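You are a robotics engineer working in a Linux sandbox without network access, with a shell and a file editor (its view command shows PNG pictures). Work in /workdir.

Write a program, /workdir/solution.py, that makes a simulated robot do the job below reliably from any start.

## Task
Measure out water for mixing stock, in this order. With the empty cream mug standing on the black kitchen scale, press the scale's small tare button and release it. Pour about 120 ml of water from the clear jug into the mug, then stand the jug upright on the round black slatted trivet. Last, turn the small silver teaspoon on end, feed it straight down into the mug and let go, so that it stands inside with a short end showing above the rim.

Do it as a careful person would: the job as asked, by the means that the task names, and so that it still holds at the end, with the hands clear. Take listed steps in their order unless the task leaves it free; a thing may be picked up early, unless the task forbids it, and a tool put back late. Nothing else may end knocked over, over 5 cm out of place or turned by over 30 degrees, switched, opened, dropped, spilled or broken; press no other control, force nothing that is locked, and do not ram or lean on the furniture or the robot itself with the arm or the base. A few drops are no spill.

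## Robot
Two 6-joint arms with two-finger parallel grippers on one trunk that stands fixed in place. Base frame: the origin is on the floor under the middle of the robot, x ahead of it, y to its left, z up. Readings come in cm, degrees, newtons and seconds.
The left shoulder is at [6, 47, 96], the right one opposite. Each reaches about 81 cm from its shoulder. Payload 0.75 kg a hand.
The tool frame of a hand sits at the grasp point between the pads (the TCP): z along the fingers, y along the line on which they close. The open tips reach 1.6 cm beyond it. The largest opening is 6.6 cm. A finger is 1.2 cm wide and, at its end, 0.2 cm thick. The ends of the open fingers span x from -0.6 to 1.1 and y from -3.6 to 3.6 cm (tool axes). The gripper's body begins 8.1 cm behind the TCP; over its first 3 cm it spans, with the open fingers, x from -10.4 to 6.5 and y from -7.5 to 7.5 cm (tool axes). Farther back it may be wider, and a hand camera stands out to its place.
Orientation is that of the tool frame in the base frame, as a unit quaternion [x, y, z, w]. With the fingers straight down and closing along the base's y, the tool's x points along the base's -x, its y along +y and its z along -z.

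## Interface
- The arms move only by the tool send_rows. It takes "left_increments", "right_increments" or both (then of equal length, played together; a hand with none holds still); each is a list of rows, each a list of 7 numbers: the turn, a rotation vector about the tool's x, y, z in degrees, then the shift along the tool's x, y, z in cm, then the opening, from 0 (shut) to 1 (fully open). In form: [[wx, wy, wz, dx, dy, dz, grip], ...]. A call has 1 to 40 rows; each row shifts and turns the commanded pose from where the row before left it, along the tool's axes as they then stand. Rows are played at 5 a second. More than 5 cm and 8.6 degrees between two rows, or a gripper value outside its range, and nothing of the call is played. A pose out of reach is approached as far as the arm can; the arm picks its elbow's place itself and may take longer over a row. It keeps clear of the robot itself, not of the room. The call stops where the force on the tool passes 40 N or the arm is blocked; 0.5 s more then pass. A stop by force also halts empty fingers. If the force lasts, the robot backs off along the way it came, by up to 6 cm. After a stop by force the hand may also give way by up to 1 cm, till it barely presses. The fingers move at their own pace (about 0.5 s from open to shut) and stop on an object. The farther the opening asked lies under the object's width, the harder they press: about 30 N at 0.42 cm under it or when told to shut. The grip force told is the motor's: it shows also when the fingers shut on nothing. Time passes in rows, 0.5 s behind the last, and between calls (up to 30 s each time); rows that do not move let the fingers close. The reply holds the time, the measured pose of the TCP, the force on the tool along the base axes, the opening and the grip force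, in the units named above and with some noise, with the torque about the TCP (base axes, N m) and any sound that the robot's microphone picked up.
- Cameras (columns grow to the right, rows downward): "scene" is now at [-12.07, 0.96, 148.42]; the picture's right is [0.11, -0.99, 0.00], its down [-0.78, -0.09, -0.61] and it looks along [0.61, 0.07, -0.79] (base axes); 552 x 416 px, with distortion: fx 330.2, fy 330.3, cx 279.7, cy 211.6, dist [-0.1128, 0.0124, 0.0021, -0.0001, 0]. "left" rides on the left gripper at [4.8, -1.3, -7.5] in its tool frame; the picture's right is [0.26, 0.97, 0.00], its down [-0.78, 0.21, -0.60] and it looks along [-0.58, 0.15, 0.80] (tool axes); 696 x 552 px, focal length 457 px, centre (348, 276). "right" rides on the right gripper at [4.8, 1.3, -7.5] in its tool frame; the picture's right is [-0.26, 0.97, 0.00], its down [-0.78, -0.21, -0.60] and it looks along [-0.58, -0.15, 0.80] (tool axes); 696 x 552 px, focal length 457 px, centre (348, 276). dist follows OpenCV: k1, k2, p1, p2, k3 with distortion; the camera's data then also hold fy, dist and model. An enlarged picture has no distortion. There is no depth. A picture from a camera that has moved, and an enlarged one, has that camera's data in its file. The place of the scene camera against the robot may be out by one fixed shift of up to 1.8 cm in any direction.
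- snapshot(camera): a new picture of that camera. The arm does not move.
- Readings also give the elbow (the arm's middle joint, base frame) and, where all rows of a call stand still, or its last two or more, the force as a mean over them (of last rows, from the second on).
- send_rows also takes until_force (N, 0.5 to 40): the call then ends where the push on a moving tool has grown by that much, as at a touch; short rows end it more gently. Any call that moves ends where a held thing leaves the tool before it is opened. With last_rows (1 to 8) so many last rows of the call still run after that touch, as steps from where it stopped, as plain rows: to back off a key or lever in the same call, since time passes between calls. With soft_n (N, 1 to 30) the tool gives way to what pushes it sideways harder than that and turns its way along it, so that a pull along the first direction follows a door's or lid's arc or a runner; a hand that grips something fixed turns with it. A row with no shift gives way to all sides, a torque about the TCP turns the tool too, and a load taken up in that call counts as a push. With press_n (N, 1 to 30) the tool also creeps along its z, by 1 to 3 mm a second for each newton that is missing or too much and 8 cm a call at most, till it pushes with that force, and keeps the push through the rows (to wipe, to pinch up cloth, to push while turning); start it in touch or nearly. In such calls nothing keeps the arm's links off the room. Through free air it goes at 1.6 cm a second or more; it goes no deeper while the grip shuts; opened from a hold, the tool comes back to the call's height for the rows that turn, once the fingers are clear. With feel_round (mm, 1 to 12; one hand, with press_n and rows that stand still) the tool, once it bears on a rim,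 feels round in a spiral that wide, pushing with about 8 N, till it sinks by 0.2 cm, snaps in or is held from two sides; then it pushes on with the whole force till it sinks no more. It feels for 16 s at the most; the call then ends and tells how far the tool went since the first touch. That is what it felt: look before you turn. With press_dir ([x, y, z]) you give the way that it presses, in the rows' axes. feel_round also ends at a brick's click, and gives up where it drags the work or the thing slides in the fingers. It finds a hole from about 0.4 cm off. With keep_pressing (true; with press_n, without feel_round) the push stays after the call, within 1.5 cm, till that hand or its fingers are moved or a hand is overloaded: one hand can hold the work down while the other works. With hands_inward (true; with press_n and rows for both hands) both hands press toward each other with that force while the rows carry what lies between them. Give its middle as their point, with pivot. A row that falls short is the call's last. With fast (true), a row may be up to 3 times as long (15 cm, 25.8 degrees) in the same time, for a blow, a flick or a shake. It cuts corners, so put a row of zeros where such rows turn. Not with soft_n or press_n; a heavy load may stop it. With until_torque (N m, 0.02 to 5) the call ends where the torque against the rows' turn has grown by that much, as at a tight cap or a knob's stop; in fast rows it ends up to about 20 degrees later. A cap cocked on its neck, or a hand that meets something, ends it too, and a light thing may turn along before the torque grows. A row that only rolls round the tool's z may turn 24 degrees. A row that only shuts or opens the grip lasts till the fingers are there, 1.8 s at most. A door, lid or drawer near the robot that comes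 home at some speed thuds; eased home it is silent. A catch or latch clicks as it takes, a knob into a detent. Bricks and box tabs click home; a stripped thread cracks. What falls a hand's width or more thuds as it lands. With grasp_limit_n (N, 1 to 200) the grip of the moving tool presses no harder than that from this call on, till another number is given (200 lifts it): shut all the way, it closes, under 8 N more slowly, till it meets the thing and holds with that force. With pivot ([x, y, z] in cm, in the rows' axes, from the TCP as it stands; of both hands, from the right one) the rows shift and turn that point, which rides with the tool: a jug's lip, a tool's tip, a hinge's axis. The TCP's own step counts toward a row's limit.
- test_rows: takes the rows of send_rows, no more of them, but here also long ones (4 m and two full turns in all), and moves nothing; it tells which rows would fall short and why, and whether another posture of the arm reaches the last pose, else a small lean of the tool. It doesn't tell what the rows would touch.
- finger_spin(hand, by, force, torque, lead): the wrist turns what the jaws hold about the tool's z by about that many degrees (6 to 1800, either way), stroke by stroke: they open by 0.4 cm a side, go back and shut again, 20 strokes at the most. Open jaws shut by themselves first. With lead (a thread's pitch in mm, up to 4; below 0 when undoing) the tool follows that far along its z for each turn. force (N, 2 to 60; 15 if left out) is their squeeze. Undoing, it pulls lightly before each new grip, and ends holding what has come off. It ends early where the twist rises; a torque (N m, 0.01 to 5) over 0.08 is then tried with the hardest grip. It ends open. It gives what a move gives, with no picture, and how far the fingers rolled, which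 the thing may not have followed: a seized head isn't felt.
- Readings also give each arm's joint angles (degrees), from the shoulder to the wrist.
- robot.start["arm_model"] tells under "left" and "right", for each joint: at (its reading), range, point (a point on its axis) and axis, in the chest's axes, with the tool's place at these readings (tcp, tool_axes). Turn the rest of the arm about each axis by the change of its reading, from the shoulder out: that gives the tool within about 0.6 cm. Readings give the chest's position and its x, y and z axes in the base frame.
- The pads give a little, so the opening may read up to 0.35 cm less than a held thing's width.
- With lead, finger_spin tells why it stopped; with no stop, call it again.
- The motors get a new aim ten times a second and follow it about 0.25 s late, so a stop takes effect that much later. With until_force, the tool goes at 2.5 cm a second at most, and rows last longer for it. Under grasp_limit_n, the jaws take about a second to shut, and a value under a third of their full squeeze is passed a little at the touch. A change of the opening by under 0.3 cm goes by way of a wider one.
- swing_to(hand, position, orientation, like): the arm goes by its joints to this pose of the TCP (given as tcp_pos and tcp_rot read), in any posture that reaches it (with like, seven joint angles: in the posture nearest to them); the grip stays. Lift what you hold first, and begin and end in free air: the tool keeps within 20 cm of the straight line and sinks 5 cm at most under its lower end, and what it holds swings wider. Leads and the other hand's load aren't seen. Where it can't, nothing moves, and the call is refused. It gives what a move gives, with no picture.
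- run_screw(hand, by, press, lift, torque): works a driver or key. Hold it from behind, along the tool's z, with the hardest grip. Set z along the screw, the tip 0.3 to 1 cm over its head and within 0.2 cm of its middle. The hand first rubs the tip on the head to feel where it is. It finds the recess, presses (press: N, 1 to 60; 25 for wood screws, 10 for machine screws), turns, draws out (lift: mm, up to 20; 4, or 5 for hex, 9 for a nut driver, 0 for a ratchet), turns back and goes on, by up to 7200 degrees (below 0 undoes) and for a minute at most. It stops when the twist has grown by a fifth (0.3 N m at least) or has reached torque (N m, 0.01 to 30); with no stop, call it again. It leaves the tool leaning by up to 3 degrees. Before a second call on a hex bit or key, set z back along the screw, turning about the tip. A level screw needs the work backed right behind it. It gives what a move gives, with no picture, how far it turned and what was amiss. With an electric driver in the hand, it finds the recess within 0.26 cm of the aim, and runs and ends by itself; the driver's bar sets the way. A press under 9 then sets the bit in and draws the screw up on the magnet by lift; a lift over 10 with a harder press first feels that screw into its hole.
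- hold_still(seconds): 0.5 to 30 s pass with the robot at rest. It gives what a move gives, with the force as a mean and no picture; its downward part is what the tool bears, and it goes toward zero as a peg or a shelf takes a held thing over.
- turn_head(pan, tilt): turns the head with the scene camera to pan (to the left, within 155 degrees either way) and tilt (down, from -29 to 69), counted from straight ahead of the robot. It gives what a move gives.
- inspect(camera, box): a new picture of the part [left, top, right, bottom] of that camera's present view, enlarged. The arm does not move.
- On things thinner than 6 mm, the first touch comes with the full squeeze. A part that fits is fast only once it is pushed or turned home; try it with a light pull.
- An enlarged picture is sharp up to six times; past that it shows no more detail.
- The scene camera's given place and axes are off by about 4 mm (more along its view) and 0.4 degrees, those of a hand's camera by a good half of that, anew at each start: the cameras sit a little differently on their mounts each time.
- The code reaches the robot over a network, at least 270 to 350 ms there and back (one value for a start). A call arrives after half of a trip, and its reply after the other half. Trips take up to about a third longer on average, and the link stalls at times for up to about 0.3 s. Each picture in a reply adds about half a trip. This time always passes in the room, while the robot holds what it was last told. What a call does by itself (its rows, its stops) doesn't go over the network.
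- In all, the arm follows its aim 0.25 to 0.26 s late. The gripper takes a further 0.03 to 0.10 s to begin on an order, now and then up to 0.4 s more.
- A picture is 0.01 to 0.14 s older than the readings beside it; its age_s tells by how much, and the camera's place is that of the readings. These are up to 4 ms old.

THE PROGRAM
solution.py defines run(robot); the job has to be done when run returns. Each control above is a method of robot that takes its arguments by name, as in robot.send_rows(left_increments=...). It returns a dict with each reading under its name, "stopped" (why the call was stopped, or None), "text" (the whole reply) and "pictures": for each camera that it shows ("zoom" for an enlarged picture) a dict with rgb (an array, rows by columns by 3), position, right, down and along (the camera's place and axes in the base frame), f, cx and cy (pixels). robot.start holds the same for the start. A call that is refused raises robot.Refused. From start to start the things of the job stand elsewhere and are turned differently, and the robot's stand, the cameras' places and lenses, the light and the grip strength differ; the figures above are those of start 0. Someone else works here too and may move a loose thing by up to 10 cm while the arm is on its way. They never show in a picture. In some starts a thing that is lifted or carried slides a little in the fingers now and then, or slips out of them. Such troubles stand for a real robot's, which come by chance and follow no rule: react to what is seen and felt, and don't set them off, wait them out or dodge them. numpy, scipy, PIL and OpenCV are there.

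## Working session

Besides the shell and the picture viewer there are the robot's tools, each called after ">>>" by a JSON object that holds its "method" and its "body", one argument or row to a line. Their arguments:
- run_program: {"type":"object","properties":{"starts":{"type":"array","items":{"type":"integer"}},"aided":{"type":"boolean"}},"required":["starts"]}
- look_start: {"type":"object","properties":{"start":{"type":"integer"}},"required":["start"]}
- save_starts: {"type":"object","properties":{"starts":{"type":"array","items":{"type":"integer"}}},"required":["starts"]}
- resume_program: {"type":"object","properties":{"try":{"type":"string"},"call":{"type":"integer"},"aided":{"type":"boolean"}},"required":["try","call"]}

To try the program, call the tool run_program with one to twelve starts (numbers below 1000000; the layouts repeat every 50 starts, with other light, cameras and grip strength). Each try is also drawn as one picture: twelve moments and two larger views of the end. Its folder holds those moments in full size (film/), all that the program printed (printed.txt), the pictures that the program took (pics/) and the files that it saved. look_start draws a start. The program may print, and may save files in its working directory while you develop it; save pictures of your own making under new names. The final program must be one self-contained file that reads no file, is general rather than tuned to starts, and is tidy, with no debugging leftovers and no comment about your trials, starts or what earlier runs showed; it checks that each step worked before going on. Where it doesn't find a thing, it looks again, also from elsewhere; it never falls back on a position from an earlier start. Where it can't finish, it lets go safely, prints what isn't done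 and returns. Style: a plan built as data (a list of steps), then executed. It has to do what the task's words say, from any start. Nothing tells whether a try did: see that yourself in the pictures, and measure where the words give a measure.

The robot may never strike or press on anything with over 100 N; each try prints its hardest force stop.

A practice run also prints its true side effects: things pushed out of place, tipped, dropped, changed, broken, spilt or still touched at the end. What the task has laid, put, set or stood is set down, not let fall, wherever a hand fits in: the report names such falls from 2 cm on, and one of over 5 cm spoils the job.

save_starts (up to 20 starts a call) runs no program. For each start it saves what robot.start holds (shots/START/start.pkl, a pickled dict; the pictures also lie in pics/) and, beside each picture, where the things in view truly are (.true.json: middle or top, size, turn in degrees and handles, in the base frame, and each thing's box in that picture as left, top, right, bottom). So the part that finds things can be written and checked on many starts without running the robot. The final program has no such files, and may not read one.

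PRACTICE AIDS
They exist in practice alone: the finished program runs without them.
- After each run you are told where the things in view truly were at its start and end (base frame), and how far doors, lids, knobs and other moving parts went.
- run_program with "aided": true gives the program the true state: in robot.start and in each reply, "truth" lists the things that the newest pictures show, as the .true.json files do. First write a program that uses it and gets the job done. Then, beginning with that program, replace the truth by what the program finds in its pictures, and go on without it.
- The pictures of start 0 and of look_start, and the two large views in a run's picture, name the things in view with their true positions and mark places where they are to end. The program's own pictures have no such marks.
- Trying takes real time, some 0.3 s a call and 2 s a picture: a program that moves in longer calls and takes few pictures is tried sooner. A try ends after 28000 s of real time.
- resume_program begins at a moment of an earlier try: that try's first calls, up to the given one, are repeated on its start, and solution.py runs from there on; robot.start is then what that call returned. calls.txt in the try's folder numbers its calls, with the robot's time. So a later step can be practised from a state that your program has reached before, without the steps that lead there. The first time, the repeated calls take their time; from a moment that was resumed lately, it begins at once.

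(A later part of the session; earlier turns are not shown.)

```bash
cd /workdir; cat > dev/mont.py <<'E'
import pickle,sys,numpy as np
from PIL import Image, ImageDraw
def mont(ims,cols,out,labels=None):
    h=max(i.shape[0] for i in ims); w=max(i.shape[1] for i in ims)
    rows=(len(ims)+cols-1)//cols
    M=Image.new('RGB',(cols*w,rows*h))
    D=ImageDraw.Draw(M)
    for k,i in enumerate(ims):
        M.paste(Image.fromarray(i),((k%cols)*w,(k//cols)*h))
        if labels: D.text(((k%cols)*w+4,(k//cols)*h+4),str(labels[k]),fill=(255,0,0))
    M.save(out)
if __name__=='__main__':
    cam=sys.argv[1]; ss=[int(x) for x in sys.argv[2:]]
    mont([pickle.load(open(f'shots/{s}/start.pkl','rb'))['pictures'][cam]['rgb'] for s in ss],3,'/tmp/m.png',ss)
E
python3 dev/mont.py scene 1 2 3 4 5 6 7 8 9; cp /tmp/m.png /tmp/m1.png;python3 dev/mont.py scene 10 11 12 13 14 15 16 17 18; cp /tmp/m.png /tmp/m2.png
python3 - <<'E'
import json,numpy as np
rows=[]
for s in range(40):
    t={x['name']:x for c in ('left','right','scene') for x in json.load(open(f'shots/{s}/pics/000_{c}.true.json'))['things'] if 'centre' in x}
    g=lambda n:t.get(n,{}).get('centre',[0,0,0])[:2]
    print(s,'jug',g('water jug'),t['water jug']['yaw'],'mug',g('mug'),t['mug']['yaw'],'triv',g('trivet'),'spoon',g('teaspoon'),t.get('teaspoon',{}).get('yaw'),'scale',g('kitchen scale'),t['kitchen scale']['yaw'], t['mug']['size'], t['water jug']['size'], set(t)-{'water jug','mug','trivet','teaspoon','kitchen scale','kitchen scale tare button','heat knob','sponge'})
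E
```

```text
0 jug [24.8, -20.2] 99.0 mug [35.8, 8.6] -90.0 triv [52.1, -15.5] spoon [27.6, 39.0] -70.0 scale [34.0, 10.4] -90.0 [11.6, 7.8, 9.5] [17.3, 12.0, 14.5] set()
1 jug [25.9, -18.6] -77.0 mug [35.8, 4.6] -90.0 triv [54.0, -18.9] spoon [23.3, 24.4] -61.0 scale [34.0, 6.4] -90.0 [11.6, 7.8, 9.5] [17.3, 12.0, 14.5] set()
2 jug [34.1, -19.7] -38.0 mug [40.8, 4.7] -90.0 triv [59.8, -19.2] spoon [38.6, 27.9] 151.0 scale [39.0, 6.5] -90.0 [11.6, 7.8, 9.5] [17.3, 12.0, 14.5] set()
3 jug [32.5, -26.1] -144.0 mug [40.8, -0.6] -90.0 triv [55.5, -24.8] spoon [32.6, 23.1] -64.0 scale [39.0, 1.2] -90.0 [11.6, 7.8, 9.5] [17.3, 12.0, 14.5] set()
4 jug [40.9, -20.9] 125.0 mug [45.8, 0.7] -90.0 triv [64.4, -24.9] spoon [31.5, 27.3] 77.0 scale [44.0, 2.5] -90.0 [11.6, 7.8, 9.5] [17.3, 12.0, 14.5] set()
5 jug [38.4, -13.2] -122.0 mug [45.8, 8.1] -90.0 triv [68.4, -20.1] spoon [44.8, 26.2] 146.0 scale [44.0, 9.9] -90.0 [11.6, 7.8, 9.5] [17.3, 12.0, 14.5] set()
6 jug [36.7, -20.8] -162.0 mug [45.8, 9.7] -90.0 triv [63.6, -11.0] spoon [37.3, 27.4] 5.0 scale [44.0, 11.5] -90.0 [11.6, 7.8, 9.5] [17.3, 12.0, 14.5] set()
7 jug [36.7, -21.7] 85.0 mug [39.3, 5.2] -90.0 triv [58.0, -22.4] spoon [40.5, 29.7] -129.0 scale [37.5, 7.0] -90.0 [11.6, 7.8, 9.5] [17.3, 12.0, 14.5] set()
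8 jug [37.0, -21.6] -112.0 mug [40.0, 5.2] -90.0 triv [63.0, -21.7] spoon [35.9, 23.8] 6.0 scale [38.2, 7.0] -90.0 [11.6, 7.8, 9.5] [17.3, 12.0, 14.5] set()
9 jug [35.1, -22.6] -87.0 mug [40.8, 6.2] -90.0 triv [54.4, -15.7] spoon [29.5, 34.9] 21.0 scale [39.0, 8.0] -90.0 [11.6, 7.8, 9.5] [17.3, 12.0, 14.5] set()
10 jug [31.3, -18.6] -89.0 mug [34.0, 0.2] -90.0 triv [51.7, -20.7] spoon [36.3, 34.1] 176.0 scale [32.2, 2.0] -90.0 [11.6, 7.8, 9.5] [17.3, 12.0, 14.5] set()
11 jug [35.5, -20.1] 37.0 mug [40.8, -0.6] -90.0 triv [59.7, -23.0] spoon [31.2, 24.8] 96.0 scale [39.0, 1.2] -90.0 [11.6, 7.8, 9.5] [17.3, 12.0, 14.5] set()
12 jug [32.4, -26.4] 103.0 mug [40.8, -2.6] -90.0 triv [54.3, -20.6] spoon [41.1, 25.8] 136.0 scale [39.0, -0.8] -90.0 [11.6, 7.8, 9.5] [17.3, 12.0, 14.5] set()
13 jug [37.7, -27.5] 91.0 mug [42.2, 0.2] -90.0 triv [58.4, -25.0] spoon [36.6, 27.6] 31.0 scale [40.4, 2.0] -90.0 [11.6, 7.8, 9.5] [17.3, 12.0, 14.5] set()
14 jug [38.2, -22.0] 106.0 mug [40.8, 5.2] -90.0 triv [62.5, -0.4] spoon [29.0, 38.6] 156.0 scale [39.0, 7.0] -90.0 [11.6, 7.8, 9.5] [17.3, 12.0, 14.5] set()
15 jug [31.4, -12.5] 119.0 mug [40.8, 10.9] -90.0 triv [56.5, -18.3] spoon [32.6, 41.4] -69.0 scale [39.0, 12.7] -90.0 [11.6, 7.8, 9.5] [17.3, 12.0, 14.5] set()
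16 jug [34.0, -28.8] 113.0 mug [40.8, -1.0] -90.0 triv [56.5, -20.5] spoon [34.6, 28.8] -43.0 scale [39.0, 0.8] -90.0 [11.6, 7.8, 9.5] [17.3, 12.0, 14.5] set()
17 jug [33.8, -12.1] 172.0 mug [40.8, 6.5] -90.0 triv [57.0, -16.9] spoon [37.3, 39.0] 96.0 scale [39.0, 8.3] -90.0 [11.6, 7.8, 9.5] [17.3, 12.0, 14.5] set()
18 jug [33.7, -18.8] -17.0 mug [37.0, 0.2] -90.0 triv [54.8, -20.4] spoon [44.2, 17.6] -136.0 scale [35.2, 2.0] -90.0 [11.6, 7.8, 9.5] [17.3, 12.0, 14.5] set()
19 jug [32.4, -19.3] 87.0 mug [34.0, 5.2] -90.0 triv [56.2, -17.2] spoon [34.5, 30.2] 134.0 scale [32.2, 7.0] -90.0 [11.6, 7.8, 9.5] [17.3, 12.0, 14.5] set()
20 jug [38.1, -14.1] -74.0 mug [40.8, 13.7] -90.0 triv [59.3, -13.0] spoon [28.5, 43.6] 45.0 scale [39.0, 15.5] -90.0 [11.6, 7.8, 9.5] [17.3, 12.0, 14.5] set()
21 jug [43.2, -24.4] -119.0 mug [45.8, 1.9] -90.0 triv [65.7, -25.3] spoon [42.7, 20.6] 127.0 scale [44.0, 3.7] -90.0 [11.6, 7.8, 9.5] [17.3, 12.0, 14.5] set()
22 jug [33.9, -19.1] -148.0 mug [36.8, 0.2] -90.0 triv [56.4, -20.2] spoon [42.0, 29.8] 163.0 scale [35.0, 2.0] -90.0 [11.6, 7.8, 9.5] [17.3, 12.0, 14.5] set()
23 jug [34.8, -18.9] -96.0 mug [35.0, 5.2] -90.0 triv [55.7, -19.9] spoon [37.4, 33.7] -146.0 scale [33.2, 7.0] -90.0 [11.6, 7.8, 9.5] [17.3, 12.0, 14.5] set()
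24 jug [32.3, -17.2] 180.0 mug [40.8, 6.2] -90.0 triv [60.3, -12.9] spoon [35.0, 35.9] 64.0 scale [39.0, 8.0] -90.0 [11.6, 7.8, 9.5] [17.3, 12.0, 14.5] set()
25 jug [36.4, -19.1] 93.0 mug [38.1, 0.2] -90.0 triv [59.5, -14.6] spoon [37.7, 21.9] -22.0 scale [36.3, 2.0] -90.0 [11.6, 7.8, 9.5] [17.3, 12.0, 14.5] set()
26 jug [38.9, -24.0] -43.0 mug [45.8, 5.6] -90.0 triv [66.9, -8.2] spoon [47.7, 35.5] 98.0 scale [44.0, 7.4] -90.0 [11.6, 7.8, 9.5] [17.3, 12.0, 14.5] set()
27 jug [33.5, -10.7] 178.0 mug [40.8, 8.8] -90.0 triv [56.3, -14.7] spoon [32.0, 44.2] 151.0 scale [39.0, 10.6] -90.0 [11.6, 7.8, 9.5] [17.3, 12.0, 14.5] set()
28 jug [32.4, -24.2] -149.0 mug [40.8, -2.3] -90.0 triv [61.6, -20.1] spoon [34.3, 32.1] -158.0 scale [39.0, -0.5] -90.0 [11.6, 7.8, 9.5] [17.3, 12.0, 14.5] set()
29 jug [26.6, -19.1] -106.0 mug [35.8, 0.4] -90.0 triv [51.5, -28.3] spoon [28.4, 20.4] 106.0 scale [34.0, 2.2] -90.0 [11.6, 7.8, 9.5] [17.3, 12.0, 14.5] {'cooking pot', 'onion piece', 'shrimp', 'tomato piece'}
30 jug [41.7, -13.3] 117.0 mug [45.8, 8.6] -90.0 triv [66.7, -19.0] spoon [46.3, 27.6] 148.0 scale [44.0, 10.4] -90.0 [11.6, 7.8, 9.5] [17.3, 12.0, 14.5] set()
31 jug [33.8, -35.8] -23.0 mug [40.8, -4.6] -90.0 triv [61.9, -25.3] spoon [38.8, 31.8] -134.0 scale [39.0, -2.8] -90.0 [11.6, 7.8, 9.5] [17.3, 12.0, 14.5] set()
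32 jug [26.3, -16.8] -59.0 mug [35.8, 6.3] -90.0 triv [51.2, -25.5] spoon [32.1, 34.5] 99.0 scale [34.0, 8.1] -90.0 [11.6, 7.8, 9.5] [17.3, 12.0, 14.5] set()
33 jug [29.5, -15.6] 1.0 mug [32.2, 0.2] -90.0 triv [52.3, -18.5] spoon [35.3, 29.9] 61.0 scale [30.4, 2.0] -90.0 [11.6, 7.8, 9.5] [17.3, 12.0, 14.5] set()
34 jug [37.1, -15.1] 101.0 mug [35.8, 3.9] -90.0 triv [58.4, -27.8] spoon [28.1, 23.0] -170.0 scale [34.0, 5.7] -90.0 [11.6, 7.8, 9.5] [17.3, 12.0, 14.5] set()
35 jug [30.8, -24.3] -63.0 mug [40.8, 4.9] -90.0 triv [58.9, -16.2] spoon [37.3, 25.0] 88.0 scale [39.0, 6.7] -90.0 [11.6, 7.8, 9.5] [17.3, 12.0, 14.5] set()
36 jug [33.1, -19.7] -12.0 mug [40.8, 2.1] -90.0 triv [59.5, -25.4] spoon [30.9, 21.1] 115.0 scale [39.0, 3.9] -90.0 [11.6, 7.8, 9.5] [17.3, 12.0, 14.5] set()
37 jug [40.6, -17.7] 104.0 mug [42.9, 0.2] -90.0 triv [65.0, -25.3] spoon [38.1, 29.6] -41.0 scale [41.1, 2.0] -90.0 [11.6, 7.8, 9.5] [17.3, 12.0, 14.5] set()
38 jug [36.0, -14.1] -64.0 mug [45.8, 7.7] -90.0 triv [64.3, -12.5] spoon [48.1, 37.2] -156.0 scale [44.0, 9.5] -90.0 [11.6, 7.8, 9.5] [17.3, 12.0, 14.5] set()
39 jug [39.4, -18.2] -98.0 mug [35.8, 11.9] -90.0 triv [57.8, -12.3] spoon [33.2, 38.1] -121.0 scale [34.0, 13.7] -90.0 [11.6, 7.8, 9.5] [17.3, 12.0, 14.5] set()
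```

View /tmp/m1.png

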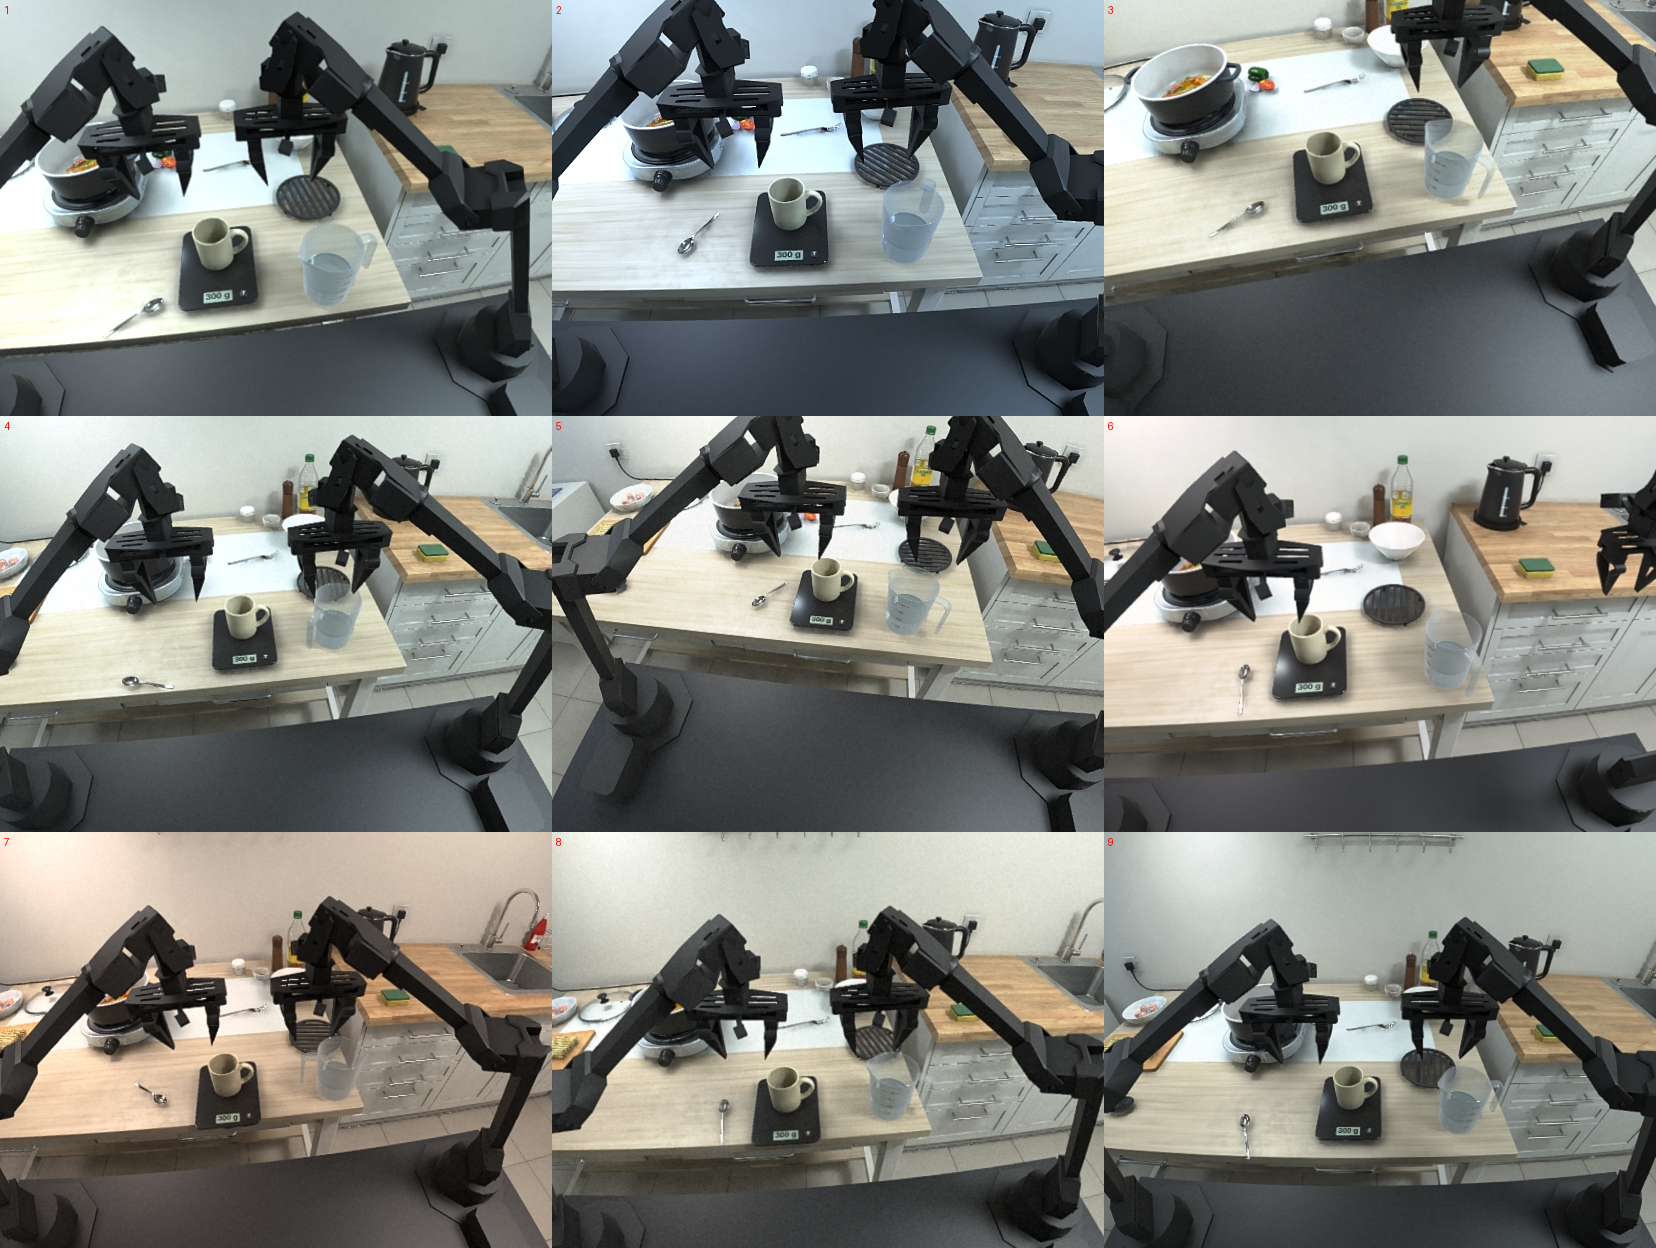

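```bash
cd /workdir; cat > solution.py <<'E'
import numpy as np, os, sys
from scipy.spatial.transform import Rotation as Rot
def pose(r,h): return np.array(r[h+'_tcp_pos']), Rot.from_quat(r[h+'_tcp_rot']).as_matrix()
def rows(p0,R0,p1,R1,g,step=3,turn=6):
    rv=Rot.from_matrix(R0.T@R1).as_rotvec()
    n=int(max(1,np.ceil(np.linalg.norm(p1-p0)/step),np.ceil(np.degrees(np.linalg.norm(rv))/turn)))
    out=[];R=R0
    for i in range(n):
        out.append(list(np.degrees(rv/n))+list(R.T@(p1-p0)/n)+[g]); R=R@Rot.from_rotvec(rv/n).as_matrix()
    return out
def down(yaw): return Rot.from_euler('z',yaw,degrees=True).as_matrix()@np.diag([-1.,1,-1])
def run(robot):
    print(os.getcwd(),os.listdir('.'),sys.version)
    s=robot.start
    T={t['name']:t for t in s['truth'] if 'box' in t} if isinstance(s['truth'],list) else s['truth']
    print(s['truth'])
    p,R=pose(s,'left')
    r=robot.send_rows(left_increments=rows(p,R,np.array([30,40,115.]),down(0),1.0))
    print(r['text']); print({k:(v if k not in('pictures','text','truth') else '..') for k,v in r.items()}); print(r['pictures'].keys())
    for i in range(3):
        r=robot.send_rows(left_increments=[[0,0,0,0,0,0,1]]); print(r['time_s'],r['left_tcp_pos'],r['left_tcp_rot'])
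    r=robot.snapshot(camera='scene'); print(r['text'],r.keys())
    for b in ([355,185,470,295],[210,160,310,265],[236,230,292,258],[100,200,180,250],[325,135,415,205]):
        r=robot.inspect(camera='scene',box=b); print(r['text'],r.keys(), {k:{a:(x if a!='rgb' else x.shape) for a,x in v.items()} for k,v in r['pictures'].items()})
    r=robot.snapshot(camera='left')
    p,R=pose(s,'right')
    r=robot.test_rows(right_increments=rows(p,R,np.array([16,-20,112.]),down(0),1.0)); print(r)
    r=robot.send_rows(right_increments=rows(p,R,np.array([16,-22,112.]),down(0),1.0)); print(r['text'])
    r=robot.snapshot(camera='right')
    r=robot.send_rows(right_increments=rows(np.array([16,-22,112.]),down(0),np.array([24,-12,108.]),down(-81),0.0)); print(r['text'])
    r=robot.snapshot(camera='right')
    r=robot.snapshot(camera='scene')
    r=robot.turn_head(pan=-15,tilt=50); print(r['text'])
    r=robot.hold_still(seconds=1); print(r['text'])
E
```

```text
(no output)
```

>>> {"method": "run_program", "body": {
  "starts": [0],
  "aided": true
}}

```text
start 0: the program ran to its end; ended at 20 s after 19 calls; force stops 0; side effects: none; picture: runs/003_start0/film.png
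truly, at the start (base frame, cm): kitchen scale tare button middle [25.4, 4.9, 86.9], slid to -0.0 (shut 0.0, open 0.2); water jug middle [24.8, -20.2, 92.2], turned 99.0 degrees; mug middle [35.8, 8.6, 91.5], turned -90.0 degrees; trivet middle [52.1, -15.5, 85.9], turned 69.0 degrees; teaspoon middle [27.6, 39.0, 85.7], turned -70.0 degrees; mug top [35.8, 10.4, 87.5], turned -90.0 degrees; kitchen scale middle [34.0, 10.4, 85.9], turned -90.0 degrees; sponge middle [59.0, -60.0, 92.6]; heat knob middle [48.0, 40.8, 88.2], turned to -0.0 degrees (shut 0.0, open -250.0)
truly, at the end (base frame, cm): kitchen scale tare button middle [25.4, 4.9, 86.9], slid to -0.0 (shut 0.0, open 0.2); water jug middle [24.8, -20.2, 92.2], turned 99.0 degrees; mug middle [35.8, 8.6, 91.5], turned -90.0 degrees; trivet middle [52.1, -15.5, 85.9], turned 69.0 degrees; teaspoon middle [27.6, 39.0, 85.7], turned -70.0 degrees; heat knob middle [48.0, 40.8, 88.2], turned to -0.0 degrees (shut 0.0, open -250.0); kitchen scale middle [34.0, 10.4, 85.9], turned -90.0 degrees; cooking pot middle [65.0, 40.0, 97.3], turned -105.0 degrees; shrimp middle [65.0, 39.4, 93.6], turned -89.0 degrees; sausage slice middle [66.1, 34.8, 93.6], turned -46.0 degrees; onion piece middle [66.5, 43.1, 93.1], turned -111.0 degrees; tomato piece middle [66.9, 43.9, 93.2], turned -129.0 degrees; tomato piece middle [66.8, 45.0, 93.2], turned -111.0 degrees; hot plate middle [63.6, 40.8, 88.7], turned -90.0 degrees; carrot piece middle [66.7, 46.4, 93.3], turned -128.0 degrees; green pepper piece middle [67.4, 42.9, 93.2], turned -106.0 degrees
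truly, parts that move: kitchen scale tare button slides from 0 (shut) to 2 (open) mm: -0 at the start, -0 to -0 on the way, -0 at the end; heat knob turns from 0 (shut) to -250 (open) degrees: -0 at the start, -0 to -0 on the way, -0 at the end
ht_elbow: [5.01, -49.59, 126.51]
right joints allow a turn about the tool's z of: [100.0, -240.0]
chest position: [0.01, -0.01, 96.01]
chest axes: [[1.0, 0.0, 0.0], [0.0, 1.0, 0.0], [0.0, 0.0, 1.0]]
head pan, tilt: [6.4, 52.1]
time_s: 15.4
left_tcp_pos: [30.18, 40.02, 114.6]
left_tcp_rot: [-0.002, 1.0, -0.004, -0.007]
left_ft_force: [6.9, -2.8, 3.9]
left_moment: [0.11, 0.11, 0.04]
left_width: 6.6
left_grip_force: 0.0
left_joint angles: [15.6, -17.7, 0.0, 91.9, 0.6, 106.6, 15.9]
left_elbow: [2.69, 47.9, 126.4]
right_tcp_pos: [23.8, -12.21, 107.6]
right_tcp_rot: [0.646, 0.763, -0.005, 0.006]
right_ft_force: [-7.2, -12.7, -5.8]
right_moment: [-0.45, 0.17, 0.06]
right_width: 0.0
right_grip_force: 23.1
right_joint angles: [63.2, 6.7, 0.0, 78.5, -0.5, 95.4, 143.5]
right_elbow: [10.29, -38.6, 125.09]
right joints allow a turn about the tool's z of: [30.0, -320.0]
chest position: [0.01, -0.01, 96.01]
chest axes: [[1.0, 0.0, 0.0], [0.0, 1.0, 0.0], [0.0, 0.0, 1.0]]
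head pan, tilt: [6.4, 52.1]
time_s: 17.9
left_tcp_pos: [30.17, 40.03, 114.6]
left_tcp_rot: [-0.001, 1.0, -0.004, -0.007]
left_ft_force: [8.6, -3.4, 6.8]
left_moment: [0.06, 0.13, 0.04]
left_width: 6.6
left_grip_force: 0.0
left_joint angles: [15.6, -17.8, 0.0, 91.9, 0.6, 106.5, 15.9]
left_elbow: [2.61, 47.89, 126.41]
right_tcp_pos: [23.85, -12.11, 107.61]
right_tcp_rot: [0.647, 0.763, -0.004, 0.006]
right_ft_force: [-6.7, -11.8, -5.6]
right_moment: [-0.36, 0.08, 0.07]
right_width: 0.0
right_grip_force: 23.2
right_joint angles: [63.1, 6.8, 0.0, 78.3, -0.5, 95.4, 143.7]
right_elbow: [10.29, -38.51, 125.11]
chest position: [0.01, -0.01, 96.01]
chest axes: [[1.0, 0.0, 0.0], [0.0, 1.0, 0.0], [0.0, 0.0, 1.0]]
head pan, tilt: [-15.1, 49.9]
time_s: 19.7
left_tcp_pos: [30.15, 40.03, 114.6]
left_tcp_rot: [-0.001, 1.0, -0.004, -0.007]
left_ft_force: [8.5, -3.2, 4.5]
left_mean force: [7.97, -2.9, 5.28]
left_moment: [0.09, 0.1, 0.03]
left_width: 6.6
left_grip_force: 0.1
left_joint angles: [15.6, -17.8, 0.0, 91.9, 0.6, 106.5, 15.9]
left_elbow: [2.61, 47.89, 126.41]
right_tcp_pos: [23.87, -12.08, 107.63]
right_tcp_rot: [0.647, 0.763, -0.003, 0.005]
right_ft_force: [-5.7, -10.7, -4.8]
right_mean force: [-5.68, -9.99, -4.37]
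right_moment: [-0.34, 0.1, 0.04]
right_width: 0.0
right_grip_force: 23.0
right_joint angles: [63.1, 6.9, 0.0, 78.3, -0.5, 95.3, 143.7]
right_elbow: [10.29, -38.51, 125.11]
chest position: [0.01, -0.01, 96.01]
chest axes: [[1.0, 0.0, 0.0], [0.0, 1.0, 0.0], [0.0, 0.0, 1.0]]
head pan, tilt: [-15.1, 49.9]
```

```bash
cd /workdir; ls -R runs/003_start0; cat runs/003_start0/calls.txt | cut -c1-200; grep -v -E "^(chest|head|left_elbow|right_elbow)" runs/003_start0/printed.txt | cut -c1-900 | head -90
```

```text
runs/003_start0:
calls.txt
film
film.png
pics
printed.txt
solution.py

runs/003_start0/film:
00_0s.png
01_0s.png
02_5s.png
03_5s.png
04_5s.png
05_5s.png
06_11s.png
07_11s.png
08_16s.png
09_16s.png
10_20s.png
11_20s.png

runs/003_start0/pics:
000_left.json
000_left.png
000_right.json
000_right.png
000_scene.json
000_scene.png
006_scene.json
006_scene.png
007_zoom.json
007_zoom.png
008_zoom.json
008_zoom.png
009_zoom.json
009_zoom.png
010_zoom.json
010_zoom.png
011_zoom.json
011_zoom.png
012_left.json
012_left.png
016_right.json
016_right.png
018_right.json
018_right.png
019_scene.json
019_scene.png
1 2.1 s send_rows
2 3.1 s send_rows
3 4.1 s send_rows
4 5.1 s send_rows
5 5.4 s snapshot
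6 5.9 s inspect
7 6.3 s inspect
8 6.8 s inspect
9 7.2 s inspect
10 7.7 s inspect
11 8.1 s snapshot
12 8.6 s test_rows
13 11.4 s send_rows
14 11.7 s snapshot
15 15.4 s send_rows
16 15.7 s snapshot
17 16.2 s snapshot
18 17.9 s turn_head
19 19.7 s hold_still
/workdir/runs/003_start0 ['.link', 'solution.py', 'printed.txt', 'pics'] 3.13.15 (main, Aug  5 2026, 12:25:43) [GCC 15.3.0]
[{'name': 'kitchen scale tare button', 'centre': [25.4, 4.9, 86.9], 'handles': [[25.4, 4.9, 87.1]], 'moves': 'slides', 'axis': [0.0, 0.0, -1.0], 'now': -0.0, 'shut_open': [0.0, 0.2]}, {'name': 'water jug', 'centre': [24.8, -20.2, 92.2], 'size': [17.3, 12.0, 14.5], 'yaw': 99.0, 'tilt': 0, 'foot_top_z': [85.0, 99.5], 'handles': [[23.5, -12.2, 93.0]]}, {'name': 'mug', 'centre': [35.8, 8.6, 91.5], 'size': [11.6, 7.8, 9.5], 'yaw': -90.0, 'tilt': 0, 'foot_top_z': [86.8, 96.3], 'handles': [[35.8, 3.2, 92.3]]}, {'name': 'trivet', 'centre': [52.1, -15.5, 85.9], 'size': [18.0, 18.0, 1.8], 'yaw': 69.0, 'tilt': 0, 'foot_top_z': [85.0, 86.8]}, {'name': 'teaspoon', 'centre': [27.6, 39.0, 85.7], 'size': [14.0, 2.9, 1.4], 'yaw': -70.0, 'tilt': 0, 'foot_top_z': [85.0, 86.4], 'handles': [[26.9, 40.8, 85.7]]}, {'name': 'mug', 'top': [35.8, 10.4, 87.5], 'size': [5.1, 5.1], 'yaw': -90.0}, {'name': 'kitchen s
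time_s: 2.1
left_tcp_pos: [30.24, 39.87, 114.67]
left_tcp_rot: [0.0, 1.0, -0.003, -0.007]
left_ft_force: [10.5, -3.1, 8.9]
left_moment: [0.22, 0.34, 0.02]
left_width: 6.6
left_grip_force: 0.0
left_joint angles: [16.0, -17.5, 0.0, 91.5, 0.5, 106.7, 16.1]
right_tcp_pos: [30.06, -47.06, 115.84]
right_tcp_rot: [-0.001, 1.0, -0.001, -0.003]
right_ft_force: [-1.7, 0.7, -1.1]
right_moment: [0.0, -0.24, -0.02]
right_width: 6.6
right_grip_force: 0.0
right_joint angles: [0.0, -19.2, 0.0, 90.7, -0.1, 108.9, -0.2]
left joints allow a turn about the tool's z of: [190.0, -160.0]
{'stopped': None, 'text': '..', 'time_s': 2.1, 'left_tcp_pos': [30.24, 39.87, 114.67], 'left_tcp_rot': [0.0, 1.0, -0.003, -0.007], 'left_ft_force': [10.5, -3.1, 8.9], 'left_moment': [0.22, 0.34, 0.02], 'left_width': 6.6, 'left_grip_force': 0.0, 'left_joint angles': [16.0, -17.5, 0.0, 91.5, 0.5, 106.7, 16.1], 'left_elbow': [2.79, 47.9, 126.41], 'right_tcp_pos': [30.06, -47.06, 115.84], 'right_tcp_rot': [-0.001, 1.0, -0.001, -0.003], 'right_ft_force': [-1.7, 0.7, -1.1], 'right_moment': [0.0, -0.24, -0.02], 'right_width': 6.6, 'right_grip_force': 0.0, 'right_joint angles': [0.0, -19.2, 0.0, 90.7, -0.1, 108.9, -0.2], 'right_elbow': [1.7, -46.99, 126.3], "left joints allow a turn about the tool's z of": [190.0, -160.0], 'chest position': [0.01, -0.01, 96.01], 'chest axes': [[1.0, 0.0, 0.0], [0.0, 1.0, 0.0], [0.0, 0.0, 1.0]], 'head pan, tilt': [6.4, 52.1], 'truth': '..', 'pictures': '..'}
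dict_keys([])
3.1 [30.22, 39.97, 114.64] [-0.001, 1.0, -0.003, -0.008]
4.1 [30.22, 39.97, 114.63] [-0.001, 1.0, -0.003, -0.008]
5.1 [30.21, 39.98, 114.62] [-0.001, 1.0, -0.003, -0.008]
taken dict_keys(['stopped', 'text', 'taken', 'truth', 'pictures'])
3.63 times; it has an f, cx and cy of its own dict_keys(['stopped', 'text', '3.63 times; it has an f, cx and cy of its own', 'truth', 'pictures']) {'zoom': {'position': array([-12.07,   0.96, 148.42]), 'right': array([ 0.111 , -0.9938,  0.    ]), 'down': array([-0.7838, -0.0876, -0.6147]), 'along': array([ 0.6109,  0.0682, -0.7887]), 'f': 1197.4, 'cx': -223.1, 'cy': 101.3, 'age_s': 0.055, 'rgb': (417, 552, 3)}}
3.94 times; it has an f, cx and cy of its own dict_keys(['stopped', 'text', '3.94 times; it has an f, cx and cy of its own', 'truth', 'pictures']) {'zoom': {'position': array([-12.07,   0.96, 148.42]), 'right': array([ 0.111 , -0.9938,  0.    ]), 'down': array([-0.7838, -0.0876, -0.6147]), 'along': array([ 0.6109,  0.0682, -0.7887]), 'f': 1301.9, 'cx': 354.4, 'cy': 205.3, 'age_s': 0.029, 'rgb': (417, 552, 3)}}
9.83 times; it has an f, cx and cy of its own dict_keys(['stopped', 'text', '9.83 times; it has an f, cx and cy of its own', 'truth', 'pictures']) {'zoom': {'position': array([-12.07,   0.96, 148.42]), 'right': array([ 0.111 , -0.9938,  0.    ]), 'down': array([-0.7838, -0.0876, -0.6147]), 'along': array([ 0.6109,  0.0682, -0.7887]), 'f': 3247.3, 'cx': 430.9, 'cy': -110.5, 'age_s': 0.023, 'rgb': (417, 552, 3)}}
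6.45 times; it has an f, cx and cy of its own dict_keys(['stopped', 'text', '6.45 times; it has an f, cx and cy of its own', 'truth', 'pictures']) {'zoom': {'position': array([-12.07,   0.96, 148.42]), 'right': array([ 0.111 , -0.9938,  0.    ]), 'down': array([-0.7838, -0.0876, -0.6147]), 'along': array([ 0.6109,  0.0682, -0.7887]), 'f': 2130.7, 'cx': 1201.9, 'cy': 120.1, 'age_s': 0.04, 'rgb': (417, 552, 3)}}
5.78 times; it has an f, cx and cy of its own dict_keys(['stopped', 'text', '5.78 times; it has an f, cx and cy of its own', 'truth', 'pictures']) {'zoom': {'position': array([-12.07,   0.96, 148.42]), 'right': array([ 0.111 , -0.9938,  0.    ]), 'down': array([-0.7838, -0.0876, -0.6147]), 'along': array([ 0.6109,  0.0682, -0.7887]), 'f': 1908.5, 'cx': -256.8, 'cy': 455.5, 'age_s': 0.047, 'rgb': (417, 552, 3)}}
{'stopped': None, 'text': 'every row is in reach', 'every row is in reach': '', 'truth': [{'name': 'kitchen scale tare button', 'centre': [25.4, 4.9, 86.9], 'handles': [[25.4, 4.9, 87.1]], 'moves': 'slides', 'axis': [0.0, 0.0, -1.0], 'now': -0.0, 'shut_open': [0.0, 0.2]}, {'name': 'water jug', 'centre': [24.8, -20.2, 92.2], 'size': [17.3, 12.0, 14.5], 'yaw': 99.0, 'tilt': 0, 'foot_top_z': [85.0, 99.5], 'handles': [[23.5, -12.2, 93.0]]}, {'name': 'mug', 'centre': [35.8, 8.6, 91.5], 'size': [11.6, 7.8, 9.5], 'yaw': -90.0, 'tilt': 0, 'foot_top_z': [86.8, 96.3], 'handles': [[35.8, 3.2, 92.3]]}, {'name': 'trivet', 'centre': [52.1, -15.5, 85.9], 'size': [18.0, 18.0, 1.8], 'yaw': 69.0, 'tilt': 0, 'foot_top_z': [85.0, 86.8]}, {'name': 'teaspoon', 'centre': [27.6, 39.0, 85.7], 'size': [14.0, 2.9, 1.4], 'yaw': -70.0, 'tilt': 0, 'foot_top_z': [85.0, 86.4], 'handles': [[26.9, 40.8, 85.7]]}, {'name':
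time_s: 11.4
left_tcp_pos: [30.17, 40.0, 114.61]
left_tcp_rot: [-0.001, 1.0, -0.004, -0.007]
left_ft_force: [7.2, -2.3, 5.3]
left_moment: [0.12, 0.18, 0.09]
left_width: 6.6
left_grip_force: 0.1
left_joint angles: [15.7, -17.7, 0.0, 91.8, 0.6, 106.6, 15.9]
right_tcp_pos: [15.95, -22.39, 111.69]
right_tcp_rot: [0.001, 1.0, -0.007, 0.002]
right_ft_force: [-2.9, -9.9, -7.3]
right_moment: [-0.42, 0.22, 0.05]
right_width: 6.6
right_grip_force: 0.1
right_joint angles: [68.3, -16.4, 0.0, 96.4, -0.4, 100.7, 68.3]
right joints allow a turn about the tool's z of: [100.0, -240.0]
time_s: 15.4
left_tcp_pos: [30.18, 40.02, 114.6]
left_tcp_rot: [-0.002, 1.0, -0.004, -0.007]
left_ft_force: [6.9, -2.8, 3.9]
left_moment: [0.11, 0.11, 0.04]
left_width: 6.6
left_grip_force: 0.0
left_joint angles: [15.6, -17.7, 0.0, 91.9, 0.6, 106.6, 15.9]
right_tcp_pos: [23.8, -12.21, 107.6]
right_tcp_rot: [0.646, 0.763, -0.005, 0.006]
right_ft_force: [-7.2, -12.7, -5.8]
right_moment: [-0.45, 0.17, 0.06]
right_width: 0.0
right_grip_force: 23.1
right_joint angles: [63.2, 6.7, 0.0, 78.5, -0.5, 95.4, 143.5]
right joints allow a turn about the tool's z of: [30.0, -320.0]
time_s: 17.9
left_tcp_pos: [30.17, 40.03, 114.6]
left_tcp_rot: [-0.001, 1.0, -0.004, -0.007]
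left_ft_force: [8.6, -3.4, 6.8]
left_moment: [0.06, 0.13, 0.04]
left_width: 6.6
left_grip_force: 0.0
left_joint angles: [15.6, -17.8, 0.0, 91.9, 0.6, 106.5, 15.9]
right_tcp_pos: [23.85, -12.11, 107.61]
right_tcp_rot: [0.647, 0.763, -0.004, 0.006]
right_ft_force: [-6.7, -11.8, -5.6]
right_moment: [-0.36, 0.08, 0.07]
right_width: 0.0
right_grip_force: 23.2
right_joint angles: [63.1, 6.8, 0.0, 78.3, -0.5, 95.4, 143.7]
time_s: 19.7
left_tcp_pos: [30.15, 40.03, 114.6]
left_tcp_rot: [-0.001, 1.0, -0.004, -0.007]
left_ft_force: [8.5, -3.2, 4.5]
left_mean force: [7.97, -2.9, 5.28]
left_moment: [0.09, 0.1, 0.03]
left_width: 6.6
left_grip_force: 0.1
left_joint angles: [15.6, -17.8, 0.0, 91.9, 0.6, 106.5, 15.9]
right_tcp_pos: [23.87, -12.08, 107.63]
right_tcp_rot: [0.647, 0.763, -0.003, 0.005]
right_ft_force: [-5.7, -10.7, -4.8]
right_mean force: [-5.68, -9.99, -4.37]
```

View /workdir/runs/003_start0/film.png

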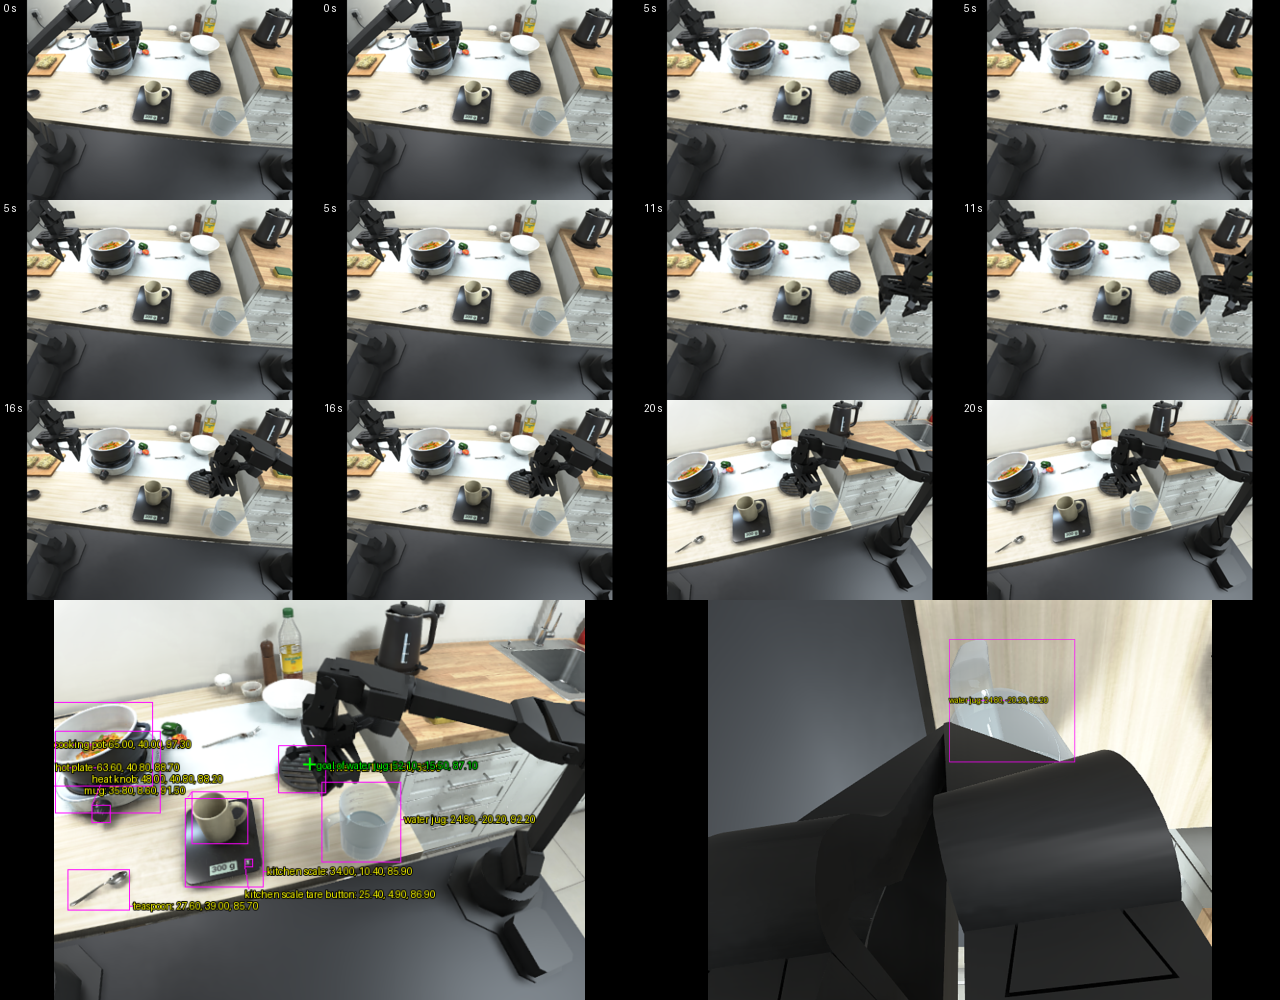

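```bash
cd /workdir; cat > dev/mf.py <<'E'
import sys,numpy as np,os
sys.path.insert(0,'/workdir/dev')
from mont import mont
from PIL import Image
cols=int(sys.argv[1]); sc=float(sys.argv[2]); fs=sys.argv[3:]
ims=[]
for f in fs:
    i=Image.open(f).convert('RGB')
    if sc!=1: i=i.resize((int(i.width*sc),int(i.height*sc)),Image.LANCZOS)
    ims.append(np.array(i))
mont(ims,cols,'/tmp/m.png',[f.replace('runs/','').replace('/pics','')[-32:] for f in fs])
E
python3 dev/mf.py 3 1 runs/003_start0/pics/0{07,08,09,10,11}_zoom.png runs/003_start0/pics/016_right.png
```

```text
(no output)
```

View /tmp/m.png

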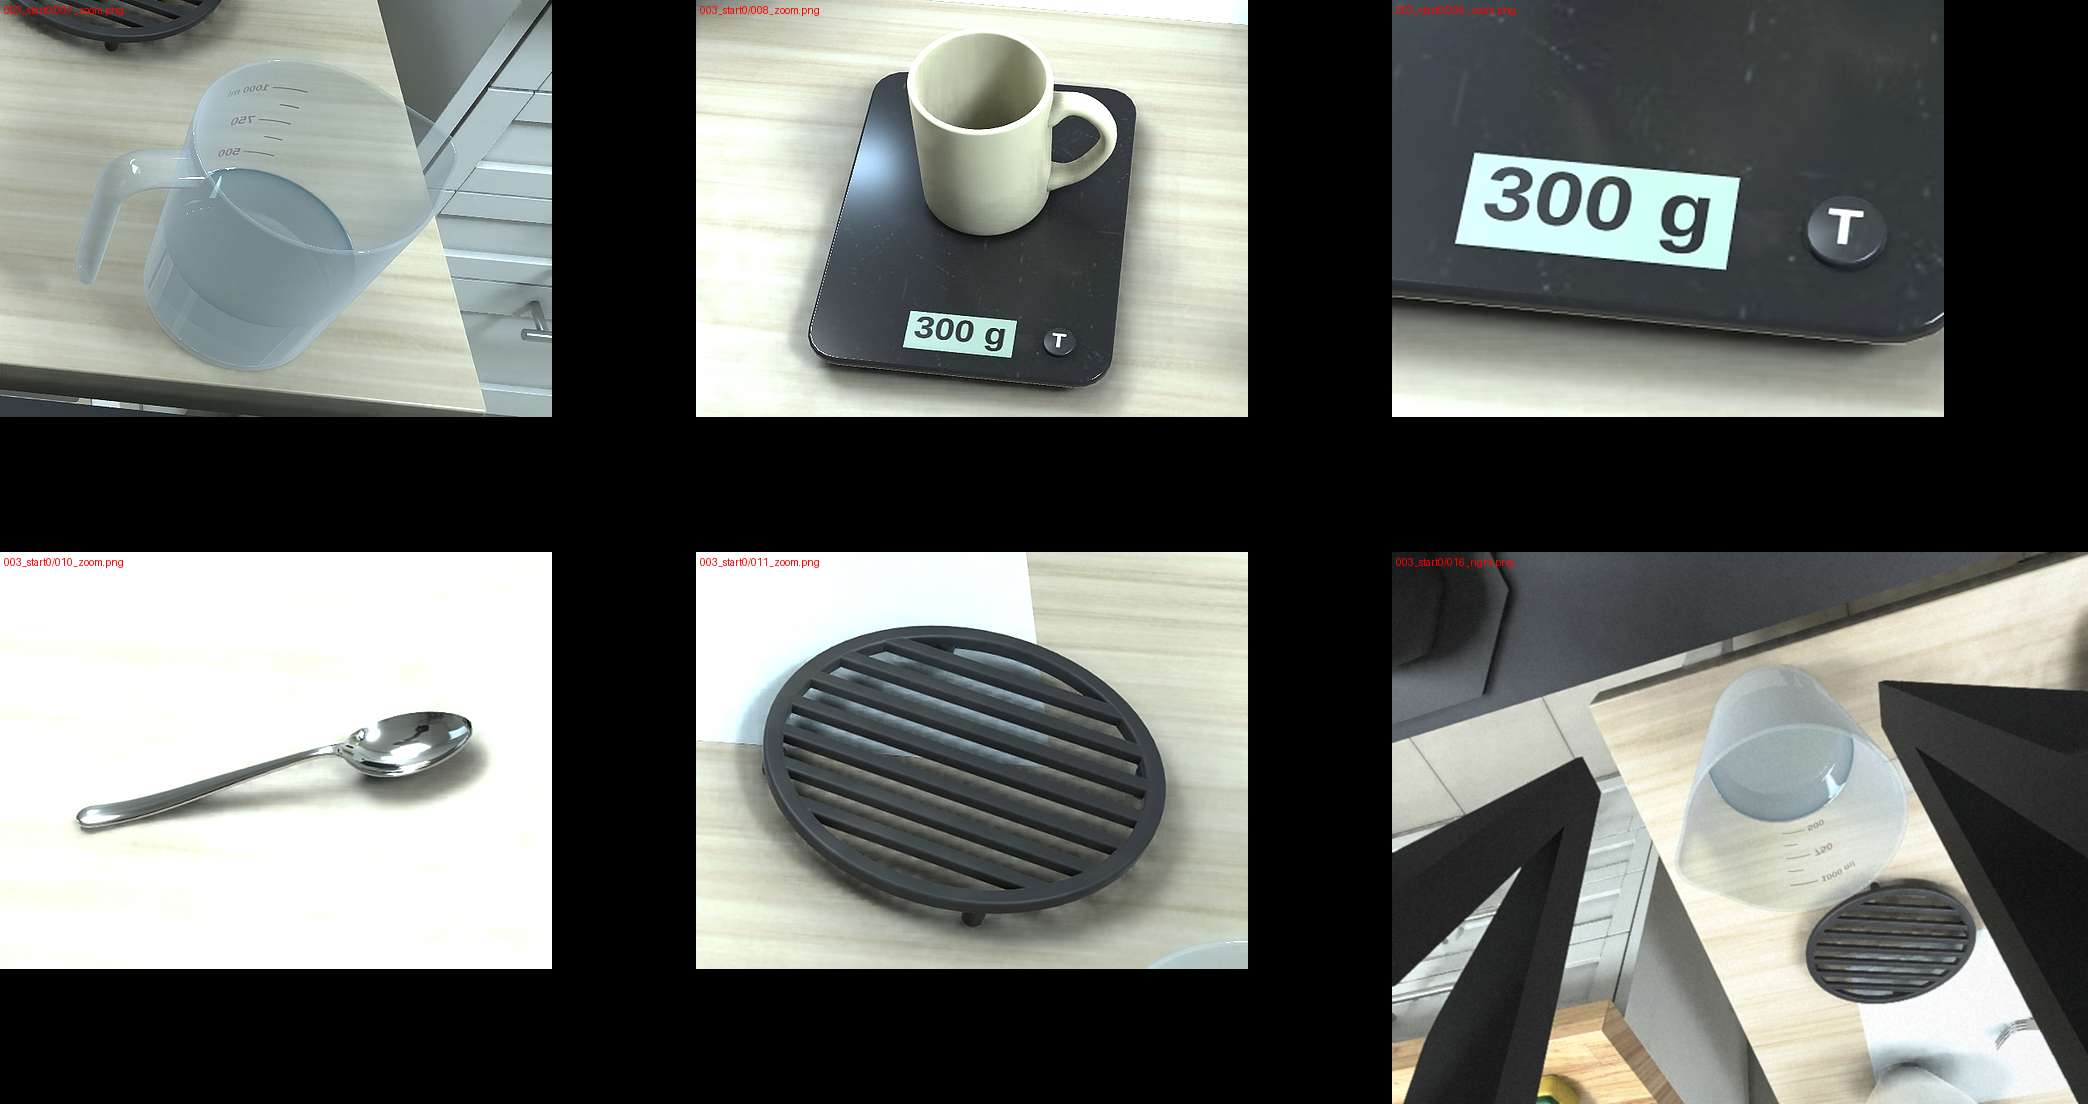

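```bash
cd /workdir; python3 dev/mf.py 3 1 runs/003_start0/pics/018_right.png runs/003_start0/pics/012_left.png shots/9/pics/000_right.png shots/7/pics/000_right.png shots/12/pics/000_right.png shots/5/pics/000_left.png; fc-list | head; python3 -c "import PIL;print(PIL.__version__)"; pip list 2>/dev/null | head -40
```

```text
12.3.0bash: fc-list: command not found
```

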